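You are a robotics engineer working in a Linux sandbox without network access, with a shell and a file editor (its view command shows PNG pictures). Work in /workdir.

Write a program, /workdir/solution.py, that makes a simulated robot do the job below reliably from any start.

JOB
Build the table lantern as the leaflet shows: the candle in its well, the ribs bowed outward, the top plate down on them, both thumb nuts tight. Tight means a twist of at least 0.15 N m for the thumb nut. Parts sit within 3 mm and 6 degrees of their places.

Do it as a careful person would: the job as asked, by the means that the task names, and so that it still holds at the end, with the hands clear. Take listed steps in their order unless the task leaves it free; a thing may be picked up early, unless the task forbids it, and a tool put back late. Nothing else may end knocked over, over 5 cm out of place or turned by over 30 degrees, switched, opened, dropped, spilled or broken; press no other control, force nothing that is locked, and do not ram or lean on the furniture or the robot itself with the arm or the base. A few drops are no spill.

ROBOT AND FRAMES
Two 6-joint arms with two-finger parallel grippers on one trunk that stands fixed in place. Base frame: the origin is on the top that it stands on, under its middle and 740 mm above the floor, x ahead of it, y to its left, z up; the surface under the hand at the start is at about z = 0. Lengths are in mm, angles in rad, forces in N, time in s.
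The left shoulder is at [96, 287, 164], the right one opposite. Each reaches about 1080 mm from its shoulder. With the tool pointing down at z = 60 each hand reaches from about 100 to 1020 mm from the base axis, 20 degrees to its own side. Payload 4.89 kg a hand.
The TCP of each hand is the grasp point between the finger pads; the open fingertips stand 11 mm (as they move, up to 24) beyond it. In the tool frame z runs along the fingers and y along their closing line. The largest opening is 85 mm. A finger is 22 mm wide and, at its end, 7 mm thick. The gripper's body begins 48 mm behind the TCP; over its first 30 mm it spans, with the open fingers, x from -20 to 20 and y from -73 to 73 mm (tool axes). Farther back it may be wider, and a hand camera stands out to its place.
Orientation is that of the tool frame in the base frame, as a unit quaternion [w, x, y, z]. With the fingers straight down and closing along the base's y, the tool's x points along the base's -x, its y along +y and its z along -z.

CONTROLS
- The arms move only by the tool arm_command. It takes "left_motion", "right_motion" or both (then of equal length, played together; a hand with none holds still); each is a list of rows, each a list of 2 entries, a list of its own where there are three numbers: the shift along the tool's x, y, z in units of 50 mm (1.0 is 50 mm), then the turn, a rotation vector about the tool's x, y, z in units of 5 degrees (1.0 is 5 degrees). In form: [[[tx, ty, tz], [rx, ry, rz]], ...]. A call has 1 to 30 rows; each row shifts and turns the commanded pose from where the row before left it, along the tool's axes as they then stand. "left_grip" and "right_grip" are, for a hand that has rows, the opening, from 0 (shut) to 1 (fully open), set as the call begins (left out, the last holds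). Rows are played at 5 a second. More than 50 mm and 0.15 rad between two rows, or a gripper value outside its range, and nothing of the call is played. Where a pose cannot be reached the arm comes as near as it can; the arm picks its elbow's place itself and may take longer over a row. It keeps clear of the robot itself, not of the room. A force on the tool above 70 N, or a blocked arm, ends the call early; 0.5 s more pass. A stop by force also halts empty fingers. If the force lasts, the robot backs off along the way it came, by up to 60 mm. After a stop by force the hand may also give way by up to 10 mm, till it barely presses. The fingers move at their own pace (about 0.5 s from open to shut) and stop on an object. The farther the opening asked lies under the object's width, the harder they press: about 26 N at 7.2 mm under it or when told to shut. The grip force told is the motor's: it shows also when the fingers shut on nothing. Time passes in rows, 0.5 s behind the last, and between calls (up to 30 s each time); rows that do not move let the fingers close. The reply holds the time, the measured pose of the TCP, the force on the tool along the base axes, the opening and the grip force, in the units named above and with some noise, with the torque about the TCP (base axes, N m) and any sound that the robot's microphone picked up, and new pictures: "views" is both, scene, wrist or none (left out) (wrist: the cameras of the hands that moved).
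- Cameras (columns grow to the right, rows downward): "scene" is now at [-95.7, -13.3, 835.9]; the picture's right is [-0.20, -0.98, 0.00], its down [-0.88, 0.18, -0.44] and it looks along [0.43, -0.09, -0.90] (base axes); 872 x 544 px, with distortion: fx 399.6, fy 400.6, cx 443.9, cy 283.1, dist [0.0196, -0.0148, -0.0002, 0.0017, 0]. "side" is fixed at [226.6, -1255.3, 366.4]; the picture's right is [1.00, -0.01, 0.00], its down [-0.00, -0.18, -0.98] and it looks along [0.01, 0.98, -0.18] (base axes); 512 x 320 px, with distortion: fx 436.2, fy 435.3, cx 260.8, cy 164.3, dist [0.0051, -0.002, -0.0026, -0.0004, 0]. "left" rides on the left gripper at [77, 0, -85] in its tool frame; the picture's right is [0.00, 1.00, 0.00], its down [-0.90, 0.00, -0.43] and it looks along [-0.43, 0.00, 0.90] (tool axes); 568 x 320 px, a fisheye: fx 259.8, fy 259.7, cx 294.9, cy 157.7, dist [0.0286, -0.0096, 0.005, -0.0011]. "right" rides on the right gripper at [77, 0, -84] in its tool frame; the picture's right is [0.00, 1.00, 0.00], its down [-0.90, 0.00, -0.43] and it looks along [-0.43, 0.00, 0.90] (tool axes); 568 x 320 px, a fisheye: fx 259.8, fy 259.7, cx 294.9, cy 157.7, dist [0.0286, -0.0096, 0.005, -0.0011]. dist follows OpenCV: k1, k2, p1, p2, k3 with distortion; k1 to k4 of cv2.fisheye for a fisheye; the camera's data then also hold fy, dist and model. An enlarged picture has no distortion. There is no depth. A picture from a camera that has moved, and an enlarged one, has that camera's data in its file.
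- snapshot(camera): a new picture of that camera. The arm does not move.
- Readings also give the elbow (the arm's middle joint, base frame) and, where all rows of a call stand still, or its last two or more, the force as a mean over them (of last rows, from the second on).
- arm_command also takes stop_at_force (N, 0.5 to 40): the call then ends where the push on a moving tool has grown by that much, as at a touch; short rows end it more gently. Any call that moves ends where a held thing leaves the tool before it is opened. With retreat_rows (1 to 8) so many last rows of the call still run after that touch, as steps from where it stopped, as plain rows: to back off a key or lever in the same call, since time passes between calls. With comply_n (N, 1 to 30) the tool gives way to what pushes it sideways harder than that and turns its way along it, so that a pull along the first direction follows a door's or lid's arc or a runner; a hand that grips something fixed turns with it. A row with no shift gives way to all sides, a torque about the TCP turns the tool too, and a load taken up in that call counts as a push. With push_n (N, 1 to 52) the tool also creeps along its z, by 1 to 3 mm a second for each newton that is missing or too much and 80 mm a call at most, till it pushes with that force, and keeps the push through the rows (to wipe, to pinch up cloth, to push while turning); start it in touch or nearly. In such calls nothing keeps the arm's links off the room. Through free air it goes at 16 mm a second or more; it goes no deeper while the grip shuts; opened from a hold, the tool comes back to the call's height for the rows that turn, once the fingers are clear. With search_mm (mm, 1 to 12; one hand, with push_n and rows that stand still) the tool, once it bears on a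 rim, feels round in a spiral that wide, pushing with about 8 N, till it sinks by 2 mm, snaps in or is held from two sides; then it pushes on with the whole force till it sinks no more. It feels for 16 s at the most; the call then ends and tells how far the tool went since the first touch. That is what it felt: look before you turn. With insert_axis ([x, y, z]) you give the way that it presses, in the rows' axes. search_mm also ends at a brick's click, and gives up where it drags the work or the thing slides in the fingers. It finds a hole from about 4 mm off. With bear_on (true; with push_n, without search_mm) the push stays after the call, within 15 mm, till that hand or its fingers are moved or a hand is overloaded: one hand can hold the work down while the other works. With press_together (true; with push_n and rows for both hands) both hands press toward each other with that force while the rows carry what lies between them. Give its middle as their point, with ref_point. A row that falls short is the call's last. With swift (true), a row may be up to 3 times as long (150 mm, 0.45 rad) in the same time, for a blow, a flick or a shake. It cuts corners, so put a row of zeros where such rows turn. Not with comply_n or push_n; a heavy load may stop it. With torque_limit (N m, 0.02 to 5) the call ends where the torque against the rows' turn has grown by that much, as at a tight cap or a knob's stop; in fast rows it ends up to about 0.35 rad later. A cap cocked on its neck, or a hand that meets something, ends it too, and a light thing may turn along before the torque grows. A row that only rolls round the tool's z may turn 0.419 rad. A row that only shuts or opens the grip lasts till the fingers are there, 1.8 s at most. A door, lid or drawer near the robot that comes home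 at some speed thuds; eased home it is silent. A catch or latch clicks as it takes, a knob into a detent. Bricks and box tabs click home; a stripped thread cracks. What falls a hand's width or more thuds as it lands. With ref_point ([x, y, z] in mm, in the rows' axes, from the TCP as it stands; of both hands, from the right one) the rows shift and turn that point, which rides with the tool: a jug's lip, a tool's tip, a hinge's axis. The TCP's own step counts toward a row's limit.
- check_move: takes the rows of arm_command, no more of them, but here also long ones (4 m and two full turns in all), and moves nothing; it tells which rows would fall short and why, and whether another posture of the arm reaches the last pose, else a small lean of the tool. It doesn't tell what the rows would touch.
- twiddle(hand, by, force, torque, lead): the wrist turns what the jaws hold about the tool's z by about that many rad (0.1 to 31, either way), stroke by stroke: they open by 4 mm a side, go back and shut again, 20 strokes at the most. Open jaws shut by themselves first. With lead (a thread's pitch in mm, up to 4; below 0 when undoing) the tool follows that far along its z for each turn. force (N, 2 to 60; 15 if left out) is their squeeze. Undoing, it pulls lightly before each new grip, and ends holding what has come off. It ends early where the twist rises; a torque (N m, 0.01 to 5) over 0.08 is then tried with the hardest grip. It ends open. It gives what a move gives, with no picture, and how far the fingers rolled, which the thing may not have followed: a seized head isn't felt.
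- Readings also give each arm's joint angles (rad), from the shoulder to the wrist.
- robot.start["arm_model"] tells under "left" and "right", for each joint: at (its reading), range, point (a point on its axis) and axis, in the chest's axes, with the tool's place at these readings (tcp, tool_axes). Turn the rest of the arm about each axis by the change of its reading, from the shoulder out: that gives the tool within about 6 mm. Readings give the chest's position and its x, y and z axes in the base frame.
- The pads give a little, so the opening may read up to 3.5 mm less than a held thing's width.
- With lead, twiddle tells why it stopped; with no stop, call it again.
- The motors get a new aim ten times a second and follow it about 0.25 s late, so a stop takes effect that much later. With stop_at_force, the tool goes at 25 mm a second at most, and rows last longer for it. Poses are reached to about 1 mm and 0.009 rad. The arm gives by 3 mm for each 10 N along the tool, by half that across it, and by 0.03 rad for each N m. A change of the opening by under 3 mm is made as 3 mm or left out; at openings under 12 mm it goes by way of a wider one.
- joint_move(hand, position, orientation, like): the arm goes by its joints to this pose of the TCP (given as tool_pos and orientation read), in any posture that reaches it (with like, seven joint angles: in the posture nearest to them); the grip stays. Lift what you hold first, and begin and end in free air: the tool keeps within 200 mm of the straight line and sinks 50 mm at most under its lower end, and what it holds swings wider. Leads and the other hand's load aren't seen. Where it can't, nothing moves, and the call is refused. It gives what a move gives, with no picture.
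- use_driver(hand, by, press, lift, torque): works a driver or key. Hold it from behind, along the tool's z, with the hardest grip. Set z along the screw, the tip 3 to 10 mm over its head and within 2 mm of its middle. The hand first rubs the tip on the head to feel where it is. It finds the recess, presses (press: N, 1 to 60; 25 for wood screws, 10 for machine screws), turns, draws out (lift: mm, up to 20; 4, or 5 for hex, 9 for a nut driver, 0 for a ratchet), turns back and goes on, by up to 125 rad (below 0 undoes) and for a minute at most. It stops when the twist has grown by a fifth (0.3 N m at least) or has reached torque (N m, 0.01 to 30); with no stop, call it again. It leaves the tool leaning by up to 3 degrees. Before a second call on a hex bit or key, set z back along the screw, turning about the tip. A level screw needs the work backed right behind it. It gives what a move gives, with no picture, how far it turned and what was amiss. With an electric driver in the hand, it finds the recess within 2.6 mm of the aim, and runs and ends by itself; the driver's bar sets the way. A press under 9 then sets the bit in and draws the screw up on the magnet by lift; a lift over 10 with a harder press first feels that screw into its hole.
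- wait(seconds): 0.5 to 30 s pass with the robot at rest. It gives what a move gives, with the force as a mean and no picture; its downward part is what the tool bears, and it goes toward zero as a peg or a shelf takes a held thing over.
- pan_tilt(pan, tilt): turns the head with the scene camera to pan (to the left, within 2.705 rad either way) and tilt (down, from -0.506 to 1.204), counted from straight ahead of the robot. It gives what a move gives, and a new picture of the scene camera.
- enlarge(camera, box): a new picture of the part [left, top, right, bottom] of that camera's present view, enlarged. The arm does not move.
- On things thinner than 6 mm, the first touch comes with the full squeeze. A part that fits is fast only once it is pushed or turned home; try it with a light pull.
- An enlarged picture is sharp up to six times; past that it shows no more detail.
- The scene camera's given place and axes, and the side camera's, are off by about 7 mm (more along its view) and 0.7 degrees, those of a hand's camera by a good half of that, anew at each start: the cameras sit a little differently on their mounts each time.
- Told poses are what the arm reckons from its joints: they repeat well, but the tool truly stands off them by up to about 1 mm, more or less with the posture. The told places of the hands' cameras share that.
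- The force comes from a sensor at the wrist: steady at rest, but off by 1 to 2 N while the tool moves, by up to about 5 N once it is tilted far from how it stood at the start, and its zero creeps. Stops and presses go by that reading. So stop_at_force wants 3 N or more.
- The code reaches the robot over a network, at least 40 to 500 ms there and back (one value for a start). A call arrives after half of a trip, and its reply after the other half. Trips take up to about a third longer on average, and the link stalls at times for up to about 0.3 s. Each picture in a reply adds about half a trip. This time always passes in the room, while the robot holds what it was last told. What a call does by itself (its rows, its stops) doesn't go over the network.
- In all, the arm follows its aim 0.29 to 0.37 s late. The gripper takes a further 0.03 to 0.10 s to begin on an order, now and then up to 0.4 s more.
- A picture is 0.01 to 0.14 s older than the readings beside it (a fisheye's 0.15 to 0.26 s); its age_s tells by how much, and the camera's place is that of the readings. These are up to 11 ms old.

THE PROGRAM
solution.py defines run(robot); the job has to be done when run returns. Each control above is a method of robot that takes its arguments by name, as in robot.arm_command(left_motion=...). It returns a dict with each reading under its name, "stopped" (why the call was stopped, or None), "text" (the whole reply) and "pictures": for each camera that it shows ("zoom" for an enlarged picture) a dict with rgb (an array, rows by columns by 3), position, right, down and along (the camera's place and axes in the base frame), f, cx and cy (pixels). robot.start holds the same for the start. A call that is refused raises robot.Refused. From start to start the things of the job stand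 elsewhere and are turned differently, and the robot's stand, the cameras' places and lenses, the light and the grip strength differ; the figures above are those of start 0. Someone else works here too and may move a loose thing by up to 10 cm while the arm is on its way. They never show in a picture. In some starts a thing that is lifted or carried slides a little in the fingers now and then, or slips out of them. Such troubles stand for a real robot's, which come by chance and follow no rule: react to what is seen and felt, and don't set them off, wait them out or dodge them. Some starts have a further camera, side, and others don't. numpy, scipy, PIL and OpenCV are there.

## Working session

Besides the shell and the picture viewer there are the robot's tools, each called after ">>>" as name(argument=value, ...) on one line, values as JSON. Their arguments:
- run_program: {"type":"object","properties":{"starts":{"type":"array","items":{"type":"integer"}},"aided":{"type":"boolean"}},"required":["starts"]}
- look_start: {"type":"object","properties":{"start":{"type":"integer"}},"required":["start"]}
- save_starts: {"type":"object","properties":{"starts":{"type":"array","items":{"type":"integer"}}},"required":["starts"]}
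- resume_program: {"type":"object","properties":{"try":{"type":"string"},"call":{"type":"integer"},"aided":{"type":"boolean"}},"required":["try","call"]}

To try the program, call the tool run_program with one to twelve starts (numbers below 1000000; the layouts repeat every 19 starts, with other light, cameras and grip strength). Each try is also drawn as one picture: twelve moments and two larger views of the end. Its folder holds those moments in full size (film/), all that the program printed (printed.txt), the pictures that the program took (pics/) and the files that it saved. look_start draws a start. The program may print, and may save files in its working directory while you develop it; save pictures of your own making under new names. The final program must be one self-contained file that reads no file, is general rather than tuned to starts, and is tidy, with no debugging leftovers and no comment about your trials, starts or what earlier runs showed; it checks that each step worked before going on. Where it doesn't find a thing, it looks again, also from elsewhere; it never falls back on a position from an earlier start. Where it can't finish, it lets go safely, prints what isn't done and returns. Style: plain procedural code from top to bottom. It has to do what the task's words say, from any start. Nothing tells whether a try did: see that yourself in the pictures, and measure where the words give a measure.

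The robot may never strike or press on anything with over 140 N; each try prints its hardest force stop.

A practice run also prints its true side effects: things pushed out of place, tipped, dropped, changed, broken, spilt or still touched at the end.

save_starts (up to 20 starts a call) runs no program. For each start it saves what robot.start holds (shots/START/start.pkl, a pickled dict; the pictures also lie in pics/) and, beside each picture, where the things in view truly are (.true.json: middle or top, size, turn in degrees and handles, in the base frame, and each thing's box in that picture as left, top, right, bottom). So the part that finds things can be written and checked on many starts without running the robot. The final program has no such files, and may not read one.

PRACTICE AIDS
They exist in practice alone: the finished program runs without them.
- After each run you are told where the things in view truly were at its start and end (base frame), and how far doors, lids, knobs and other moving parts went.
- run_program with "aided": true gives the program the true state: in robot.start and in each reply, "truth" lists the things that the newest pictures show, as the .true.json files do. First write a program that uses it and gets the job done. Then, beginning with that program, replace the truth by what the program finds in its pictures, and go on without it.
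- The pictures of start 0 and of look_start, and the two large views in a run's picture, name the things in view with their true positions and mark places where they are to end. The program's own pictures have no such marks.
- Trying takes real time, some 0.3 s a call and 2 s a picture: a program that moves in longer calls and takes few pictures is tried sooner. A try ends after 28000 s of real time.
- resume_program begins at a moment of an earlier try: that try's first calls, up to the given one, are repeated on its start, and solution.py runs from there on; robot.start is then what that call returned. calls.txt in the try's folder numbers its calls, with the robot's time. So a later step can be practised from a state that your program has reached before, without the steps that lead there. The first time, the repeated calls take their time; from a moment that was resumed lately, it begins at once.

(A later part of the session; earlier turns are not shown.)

```bash
cd /workdir; wc -l src/*.py; cat dev/build.sh; cat src/p1_arm.py
```

```text
  457 src/p1_arm.py
  153 src/p2_parts.py
  406 src/p3_see.py
  327 src/p4_look.py
  507 src/p5_do.py
 1850 total
#!/bin/bash
# usage: build.sh [extra.py ...]   (development build with logging)
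cd /workdir
{ cat src/p*.py; echo; echo "TRACE = 'calibrate choose take put look_over search screw_down tighten recover find_again hand_over set_down restore let_go check_seat'.split(); DUMP_STATE = ('choose', 'screw_down', 'tighten', 'recover')"; for f in "$@"; do cat $f; done; cat dev/debug.py; } > solution.py
python3 -m py_compile solution.py
"""Builds the table lantern: candle, six ribs, top plate, two thumb nuts.

Lengths are in mm and angles in rad. A pose is a 4 x 4 matrix in the base frame.
"""
import cv2
import numpy as np
from scipy import ndimage
from scipy.spatial import cKDTree
from scipy.spatial.distance import cdist
from scipy.spatial.transform import Rotation

HANDS = ('left', 'right')
OTHER = {'left': 'right', 'right': 'left'}
UP = np.array([0, 0, 1.0])
DOWN = np.diag([-1.0, 1.0, -1.0, 1.0])
STILL = [[[0, 0, 0], [0, 0, 0]]]
NO_BALLS = np.zeros((0, 4))

readings = {}   # the robot's newest readings
arms = {}       # per hand: the arm's shape, commanded pose, opening, camera and load
things = {}     # per part: its kind and its pose, as last seen
room = {}       # the walls and whatever else stays put
dice = np.random.default_rng(0)


class Trouble(Exception):
    """A step did not go as it should."""


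# ---------------------------------------------------------------- poses

def shift(x=0.0, y=0.0, z=0.0):
    pose = np.eye(4)
    pose[:3, 3] = x, y, z
    return pose


def turn(x=0.0, y=0.0, z=0.0):
    pose = np.eye(4)
    pose[:3, :3] = Rotation.from_rotvec([x, y, z]).as_matrix()
    return pose


def above(pose, height):
    return shift(z=height) @ pose


def behind(pose, distance):
    return pose @ shift(z=-distance)


def inverse(pose):
    return np.linalg.inv(pose)


def apply(pose, points):
    return np.asarray(points) @ pose[:3, :3].T + pose[:3, 3]


def unit(vectors):
    return vectors / (np.linalg.norm(vectors, axis=-1, keepdims=True) + 1e-12)


def rotvec(pose):
    return Rotation.from_matrix(pose[..., :3, :3]).as_rotvec()


def yaw_of(pose):
    return np.arctan2(pose[1, 0], pose[0, 0])


def apart(a, b):
    """Distance and angle between two poses."""
    return np.linalg.norm(a[:3, 3] - b[:3, 3]), np.linalg.norm(rotvec(inverse(a) @ b))


def straight(a, b, step):
    """Poses from a (left out) to b along a line, at most step apart."""
    distance, angle = apart(a, b)
    count = max(1, int(np.ceil(max(distance / step, angle / min(0.14, step / 150)))))
    spin, way = rotvec(inverse(a) @ b), b[:3, 3] - a[:3, 3]
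    return [shift(*way * k / count) @ a @ turn(*spin * k / count) for k in range(1, count + 1)]


# ---------------------------------------------------------------- the arms' shape

def arm_shape(start, hand):
    """Link lengths and joint ranges, from the robot's own model."""
    model = start['arm_model'][hand]
    points, axes = np.array(model['point']), np.array(model['axis'])
    in_plane = points - np.outer((points - points[0]) @ axes[1], axes[1])
    return dict(foot=points[0] + start['chest position'], side=np.sign(axes[0][2]),
                upper=np.linalg.norm(in_plane[3] - in_plane[1]),
                fore=np.linalg.norm(in_plane[4] - in_plane[3]),
                offset=(points[5] - points[0]) @ axes[1],
                wrist=abs((points[6] - points[5]) @ axes[5]),
                tool=abs((model['tcp'] - points[5]) @ axes[6]),
                range=np.delete(np.array(model['range']), 2, 0))


def joints_for(hand, poses):
    """The six joint angles for each pose; the elbow is straight where it is out of reach."""
    arm = arms[hand]
    poses = np.reshape(poses, (-1, 4, 4))
    x, z = poses[:, :3, 0], poses[:, :3, 2]
    wrist = poses[:, :3, 3] - arm['tool'] * z - arm['foot']
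    sine = arm['offset'] / np.hypot(*wrist[:, :2].T)
    heading = np.arctan2(wrist[:, 1], wrist[:, 0]) - np.arcsin(sine.clip(-1, 1))
    ahead = np.c_[np.cos(heading), np.sin(heading), 0 * heading]
    across = np.cross(UP, ahead)
    link = unit(np.cross(z, across))
    reach = wrist - arm['wrist'] * link
    out, up = (reach * ahead).sum(1), reach[:, 2]
    cosine = (out**2 + up**2 - arm['upper']**2 - arm['fore']**2) / (2 * arm['upper'] * arm['fore'])
    elbow = np.arccos(cosine.clip(-1, 1)) * (abs(sine) < 0.95)
    lean = np.arctan2(out, up) - np.arctan2(arm['fore'] * np.sin(elbow), arm['upper'] + arm['fore'] * np.cos(elbow))
    pitch = lean + elbow + np.arctan2(link[:, 2], (link * ahead).sum(1))
    swing = np.arccos((arm['side'] * (z * across).sum(1)).clip(-1, 1))
    roll = np.arctan2(-(x * np.cross(z, link)).sum(1), -(x * link).sum(1))
    return np.c_[arm['side'] * heading, lean, elbow, pitch, swing, arm['side'] * roll]


def joints_now(hand):
    return joints_for(hand, arms[hand]['aim'])[0]


def posture(hand, joints):
    """The tool's poses and the arm's links (end, end, radius) at these joint angles."""
    arm = arms[hand]
    heading, lean, elbow, pitch, swing, roll = np.reshape(joints, (-1, 6)).T[..., None]
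    side = arm['side']
    ahead = np.hstack([np.cos(heading), side * np.sin(heading), 0 * heading])
    inward = side * np.cross(UP, ahead)
    foot = arm['foot'] + 0 * ahead
    bend = foot + arm['upper'] * (np.sin(lean) * ahead + np.cos(lean) * UP)
    end = bend + arm['fore'] * (np.sin(lean + elbow) * ahead + np.cos(lean + elbow) * UP)
    link = np.cos(lean + elbow - pitch) * ahead - np.sin(lean + elbow - pitch) * UP
    z = np.cos(swing) * inward + side * np.sin(swing) * np.cross(inward, link)
    x = -np.cos(roll) * link - side * np.sin(roll) * np.cross(z, link)
    knuckle = end + abs(arm['offset']) * inward
    wrist = knuckle + arm['wrist'] * link
    poses = np.tile(np.eye(4), (len(z), 1, 1))
    poses[:, :3] = np.stack([x, np.cross(z, x), z, wrist + arm['tool'] * z], axis=2)
    links = [(foot - 130 * UP, foot + 15 * UP, 76), (foot, foot + 160 * inward, 68),
             (foot + 138 * inward, bend + 138 * inward, 60), (bend + 160 * inward, bend, 66),
             (bend + 7 * inward, end + 7 * inward, 52), (end - 20 * inward, knuckle, 48),
             (knuckle - 30 * link, wrist, 48), (wrist - 30 * z, wrist + (arm['tool'] - 165) * z, 44)]
    return poses, links


def finger_tip(width):
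    """How far the fingertips stand beyond the TCP at this opening."""
    return np.sqrt(57.5**2 - (width / 2 - 5.7)**2) - 33.0


def hand_boxes(width):
    """The fingers (8), knuckles (6), body and camera (4) as boxes (low corner, high corner) in the tool frame."""
    face, tip = width / 2, finger_tip(width)
    knee = tip - 44.5
    finger = np.array([[[-11, face, knee + 5], [11, face + 7, tip]],
                       [[-7.5, face, knee], [7.5, face + 13.5, tip - 6]],
                       [[-14.5, face, knee - 13], [14.5, face + 20, knee + 4]],
                       [[-14, face, knee - 13], [14, face + 32, knee - 1]],
                       [[-14, 0, knee - 28], [14, face / 2 + 52, knee - 13]],
                       [[-14, 0, -95], [14, face / 4 + 64, knee - 28]],
                       [[-19.5, 0, -90], [19.5, max(face + 14, 20), knee - 8]]])
    mirrored = np.sort(finger * [1, -1, 1], axis=1)
    body = [[[-58, -18, -170], [38, 18, -77]], [[-29, -29, -170], [29, 29, -85]], [[-18, -41, -170], [18, 41, -85]],
            [[30, -20, -115], [100, 20, -76]]]
    return np.vstack([finger[:4], mirrored[:4], finger[4:], mirrored[4:], body])


# ---------------------------------------------------------------- keeping clear

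def beads(a, b, radius, step):
    """Balls (x, y, z, radius) strung from a to b."""
    count = int(np.linalg.norm(np.subtract(b, a)) / step) + 2
    return np.c_[np.linspace(a, b, count), np.full(count, radius)]


def placed(pose, balls):
    return np.c_[apply(pose, balls[:, :3]), balls[:, 3]]


def foot_balls(hand):
    return beads(arms[hand]['foot'] - 130 * UP, arms[hand]['foot'] + 15 * UP, 98, 30)


def arm_balls(hand, joints):
    """An arm with its hand, as balls."""
    poses, links = posture(hand, joints)
    face = arms[hand]['width'] / 2
    balls = [foot_balls(hand)] + [beads(a[0], b[0], radius + 15, 30) for a, b, radius in links[1:]]
    palm = [beads([0, -45, -65], [0, 45, -65], 42, 30), beads([0, 0, -110], [0, 0, -140], 58, 30), beads([0, 0, -95], [78, 0, -95], 40, 30)]
    fingers = [beads([0, side * (face + 2), 10], [0, side * (face + 17), -30], 20, 12) for side in (-1, 1)]
    return np.vstack(balls + [placed(poses[0], np.vstack(palm + fingers))])


def obstacles(hand, other_at=None, skip=()):
    """All that this hand's arm has to keep clear of, as balls; of the other arm just the foot, unless its joints are given."""
    balls = [*room['fixed'].values(), foot_balls(OTHER[hand]) if other_at is None else arm_balls(OTHER[hand], other_at)]
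    return np.vstack(balls + [placed(thing['pose'], BALLS[thing['kind']]) for name, thing in things.items()
                              if name not in skip and name != arms[hand]['load']])


def link_gap(a, b, points):
    """Distances from points (n or 1, m, 3) to the segments from a to b (n, 3)."""
    way, to = (b - a)[:, None], points - a[:, None]
    along = np.clip((to * way).sum(2) / (way * way).sum(2), 0, 1)
    return np.linalg.norm(to - along[..., None] * way, axis=2)


def clearance(hand, joints, balls, width, load=None):
    """For each posture, the room that the hand, its load (balls in the tool frame) and the arm have to spare."""
    joints = np.reshape(joints, (-1, 6))
    arm, (_, lean, elbow, pitch, swing, _) = arms[hand], joints.T
    out = arm['upper'] * np.sin(lean) + arm['fore'] * np.sin(lean + elbow) + arm['wrist'] * np.cos(lean + elbow - pitch)
    # How far the joints are from their stops, and from the postures in which the arm could flip over.
    leeway = np.c_[joints - arm['range'][:, 0], arm['range'][:, 1] - joints,
                   (elbow - 0.15) / 3, 1.35 - abs(swing - np.pi / 2), (out - 40) / 400].min(1)
    valid = leeway > 0
    result = np.where(valid, 200 * leeway - 10, -1000)
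    if not valid.any():
        return result
    poses, links = posture(hand, joints[valid])
    boxes = hand_boxes(width)
    corners = np.array([[box[i, 0], box[j, 1], box[k, 2], 0] for box in boxes for i, j, k in np.ndindex(2, 2, 2)])
    outer = corners if load is None else np.vstack([corners, load])
    points = outer[:, :3] @ poses[:, :3, :3].transpose(0, 2, 1) + poses[:, None, :3, 3]
    gaps = [8 * (points[..., 2] - outer[:, 3] - room['floor']).min(1), (room['walls'] - points[..., :2]).min((1, 2)) - 15]
    for index, (a, b, radius) in enumerate(links):
        if index > 0:
            gaps.append((link_gap(a, b, balls[None, :, :3]) - balls[:, 3]).min(1) - radius - 5)
            gaps.append((room['walls'] - np.maximum(a, b)[:, :2]).min(1) - radius - 10)
            gaps.append(np.minimum(a, b)[:, 2] - radius - 10)
        if index < 5:
            gaps.append((link_gap(a, b, points) - outer[:, 3]).min(1) - radius - 15)
        if index < 3:
            gaps += [link_gap(a, b, np.stack([c, d], 1)).min(1) - radius - size - 10 for c, d, size in links[5:]]
    gaps = np.min(gaps, axis=0)
    for index, pose in enumerate(poses):
        near = placed(inverse(pose), balls)
        near = near[np.linalg.norm(near[:, :3], axis=1) - near[:, 3] < 190]
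        if len(near):
            outside = np.maximum(boxes[:, None, 0] - near[:, :3], near[:, :3] - boxes[:, None, 1])
            distance = np.linalg.norm(np.maximum(outside, 0), axis=2) + np.minimum(outside.max(2), 0)
            gaps[index] = min(gaps[index], (distance - near[:, 3]).min())
            if load is not None:
                distance = np.linalg.norm(load[:, None, :3] - near[:, :3], axis=2)
                gaps[index] = min(gaps[index], (distance - near[:, 3] - load[:, 3:]).min())
    result[valid] = np.minimum(result[valid], gaps)
    return result


def load_balls(hand):
    """What the hand carries, as balls in the tool frame, with room for it to slide down in the fingers."""
    name = arms[hand]['load']
    if name is None:
        return None
    balls = placed(arms[hand]['hold'], BALLS[things[name]['kind']][::2])
    return np.vstack([balls, balls[1::2] + [*arms[hand]['aim'][2, :3] * -25, 0]])


def sweep(hand, a, b, step):
    """Postures along the straight joint move from a (left out) to b, the tool going at most step (or a row's turn) between them."""
    poses = posture(hand, np.linspace(a, b, 60))[0]
    lengths = np.linalg.norm(np.diff(poses[:, :3, 3], axis=0), axis=1) / step
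    angles = np.linalg.norm(rotvec(inverse(poses[:-1]) @ poses[1:]), axis=1) / 0.14
    gone = np.r_[0, np.cumsum(np.maximum(np.maximum(lengths, angles), abs(b - a).max() / 59 / 0.2) + 1e-9)]
    shares = np.interp(np.linspace(0, gone[-1], int(gone[-1]) + 2), gone, np.linspace(0, 1, 60))
    return a + shares[1:, None] * (b - a)


def find_route(hand, goal, balls, width, margin=12.0):
    """Postures that lead from where the arm is to the goal pose without touching anything, or None."""
    arm, load = arms[hand], load_balls(hand)
    ends = joints_for(hand, [arm['aim'], goal])
    spare = clearance(hand, ends, balls, width, load)
    if spare[1] < 0:
        return None
    needed = max(min(margin, spare.min() - 1), -25)
    known = {}

    def free(a, b):
        key = (a.tobytes(), b.tobytes())
        if key not in known:
            postures = sweep(hand, a, b, 15)[::-1]
            known[key] = all(clearance(hand, postures[k::4], balls, width, load).min(initial=needed) >= needed for k in (0, 2, 1, 3))
        return known[key]

    def raised(pose, height):
        return shift(z=max(0, height - pose[2, 3])) @ pose

    routes = [[ends[0], *joints_for(hand, [raised(arm['aim'], height), raised(goal, height)]), ends[1]]
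              for height in (0, 120, 200, 260, 330, 400, 480)]
    for route in routes:
        if all(free(a, b) for a, b in zip(route, route[1:])):
            return route
    exits = [[route[k] for route in routes if free(ends[k - 1], route[k])] for k in (1, 2)]
    for attempt in range(300 if all(exits) else 0):
        first, last = (options[dice.integers(len(options))] for options in exits)
        via = first + dice.random() * (last - first) + dice.normal(size=6) * [0.5, 0.4, 0.5, 0, 0, 0.5]
        via[3] = via[1] + via[2] + (first + last)[1:4] @ [-0.5, -0.5, 0.5]
        if clearance(hand, via, balls, width, load)[0] >= needed and free(first, via) and free(via, last):
            return [ends[0], first, via, last, ends[1]]
    return find_route(hand, goal, balls, width, 3.0) if needed > 3 else None


def plan(hand, goal, later=(), width=None, alone=False):
    """Routes (hand, postures) that bring this hand to the goal and leave it room for later poses; or None.
    The other arm first makes way if it has to, unless this hand is to move alone."""
    other, width = OTHER[hand], width or arms[hand]['width']
    joints, now = joints_for(hand, [arms[hand]['aim'], goal, *later]), joints_now(other)
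    needed = [np.vstack([arm_balls(hand, each) for each in postures]) for postures in (joints[1:], np.linspace(*joints[:2], 5)[:-1])]

    def gaps(park):
        balls = arm_balls(other, park)
        return np.array([(cdist(balls[:, :3], mine[:, :3]) - balls[:, 3:] - mine[:, 3]).min() for mine in needed])

    parks, in_the_way = now[None], obstacles(other, joints[0])
    if not alone and gaps(now).min() < 40:
        parks = np.array([[heading, lean, elbow, lean + elbow, np.pi / 2, np.clip(now[5], -1.5, 1.5)]
                          for heading in np.arange(-2.0, 2.01, 0.2)
                          for lean, elbow in ((0.1, 1.3), (0.05, 0.8), (-0.25, 1.5), (-0.3, 0.9), (-0.6, 1.5), (0.4, 0.5))])
        parks = np.vstack([now, parks[clearance(other, parks, in_the_way, arms[other]['width'], load_balls(other)) > 10]])
    merits = np.array([np.minimum(gaps(park), 70) @ [1, 0.5] - 12 * abs(park - now)[:3].sum() for park in parks])
    for index in np.argsort(-merits)[:5]:
        park = parks[index]
        if clearance(hand, joints[1:], arm_balls(other, park), width).min() > (-5 if alone else 0):
            aside = find_route(other, posture(other, park)[0][0], in_the_way, arms[other]['width']) if index else []
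            route = aside is not None and find_route(hand, goal, obstacles(hand, park), width)
            if route:
                return [(other, aside), (hand, route)]
    return None


def rooms_at(hand, poses, width, rises=(0,), backs=(), skip=(), load=None):
    """For each tool pose, the least clearance at these distances above and behind it, given that the other arm can make way."""
    poses, balls = np.reshape(poses, (-1, 4, 4)), obstacles(hand, None, skip)
    spare = np.full(len(poses), 1000.0)
    for moved in [above(poses, rise) for rise in rises] + [behind(poses, back) for back in backs]:
        open_ = spare > -5
        spare[open_] = np.minimum(spare[open_], clearance(hand, joints_for(hand, moved[open_]), balls, width, load))
    return spare


def effort(hand, poses):
    """How far the arm's joints are from each pose."""
    return abs(joints_for(hand, poses) - joints_now(hand)) @ [2, 1, 1, 0, 1, 0.5]


# ---------------------------------------------------------------- moving

def note(reply):
    readings.update({key: value for key, value in reply.items() if key != 'pictures'})
    return reply


def tool_pose(hand):
    w, x, y, z = readings[hand + '_orientation']
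    pose = shift(*readings[hand + '_tool_pos'])
    pose[:3, :3] = Rotation.from_quat([x, y, z, w]).as_matrix()
    return pose


def follow(hand):
    """Corrects the commanded pose from the readings where the arm has ended up off it, and keeps track of the load."""
    arm, aim, told = arms[hand], arms[hand]['aim'], tool_pose(hand)
    distance, angle = apart(aim, told)
    if distance > 1.5:
        aim[:3, 3] = told[:3, 3]
    if angle > 0.012:
        aim[:3, :3] = told[:3, :3]
    if arm['load']:
        things[arm['load']]['pose'] = told @ arm['hold']


def play(robot, hand, poses, **options):
    """Leads the tool through the poses. Returns why it was stopped, or None."""
    arm = arms[hand]
    whole = np.array([arm['aim'], *poses])
    for first in range(0, len(poses), 30):
        chain = whole[first:first + 31]
        steps = inverse(chain[:-1]) @ chain[1:]
        rows = [[(step[:3, 3] / 50).tolist(), (np.degrees(rotvec(step)) / 5).tolist()] for step in steps]
        reply = note(robot.arm_command(**{hand + '_motion': rows}, **options))
        arm['aim'] = chain[-1].copy()
        follow(hand)
        if arm['load'] and 'left the tool' in (reply['stopped'] or ''):
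            raise Trouble(f'the {arm["load"]} has slipped out of the fingers')
        if reply['stopped']:
            return reply['stopped']
    return None


def slide(robot, hand, goal, step=40, **options):
    """Moves the tool to the goal in a straight line. Returns why it was stopped, or None."""
    return play(robot, hand, [*straight(arms[hand]['aim'], goal, step), goal], **options)


def wrist_roll(hand, poses):
    """Where the wrist's last joint stands at these poses, counted clockwise as seen from behind the tool."""
    return arms[hand]['side'] * joints_for(hand, poses)[:, 5]


def roll(robot, hand, to, step=0.4, **options):
    """Turns the tool about its own axis till the wrist's last joint stands there. Returns why it was stopped, or None."""
    angle = to - wrist_roll(hand, arms[hand]['aim'])[0]
    count = min(int(abs(angle) / step) + 1, 29)
    rows = [[[0, 0, 0], [0, 0, np.degrees(angle / count) / 5]]] * count
    reply = note(robot.arm_command(**{hand + '_motion': rows + STILL}, **options))
    arms[hand]['aim'] = arms[hand]['aim'] @ turn(z=angle)
    follow(hand)
    return reply['stopped']


def set_fingers(robot, hand, width):
    note(robot.arm_command(**{hand + '_motion': STILL * 2, hand + '_grip': width / 85}))
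    arms[hand]['width'] = max(readings[hand + '_width'], 0.0)
    follow(hand)


def drive(robot, routes):
    """Takes the arms along their routes, one after the other."""
    for hand, route in routes:
        legs = [posture(hand, sweep(hand, a, b, 45))[0] for a, b in zip(route, route[1:]) if abs(a - b).max() > 1e-6]
        if legs:
            stopped = play(robot, hand, [pose for leg in legs for pose in (*leg, leg[-1])])
            distance, angle = apart(tool_pose(hand), legs[-1][-1])
            if stopped or distance > 8 or angle > 0.03:
                raise Trouble(f'the {hand} arm did not get there: {stopped}')


def go(robot, hand, goal, later=(), alone=False):
    """Takes the tool to the goal pose by a free way."""
    routes = plan(hand, goal, later, alone=alone)
    if routes is None:
        raise Trouble(f'the {hand} arm has no free way')
    drive(robot, routes)


def rise(robot, hand, height):
    """Lifts the hand to this height, or as far as it has room. Where it is hemmed in, it steps aside."""
    arm, balls = arms[hand], obstacles(hand, joints_now(OTHER[hand]))
    for attempt in range(3):
        if arm['aim'][2, 3] > height - 10:
            return
        steps = [shift(*aside) @ arm['aim'] for aside in polygon(20, 12)]
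        spare = clearance(hand, joints_for(hand, steps), balls, arm['width'], load_balls(hand))
        if attempt and spare.max() > 3:
            slide(robot, hand, steps[spare.argmax()], 10)
        poses = np.array([arm['aim'], *straight(arm['aim'], above(arm['aim'], height - arm['aim'][2, 3]), 25)])
        spare = clearance(hand, joints_for(hand, poses), balls, arm['width'])
        count = np.cumprod(spare > min(spare[0], 2) - 2).sum()
        play(robot, hand, [*poses[1:count], poses[count - 1]])
```

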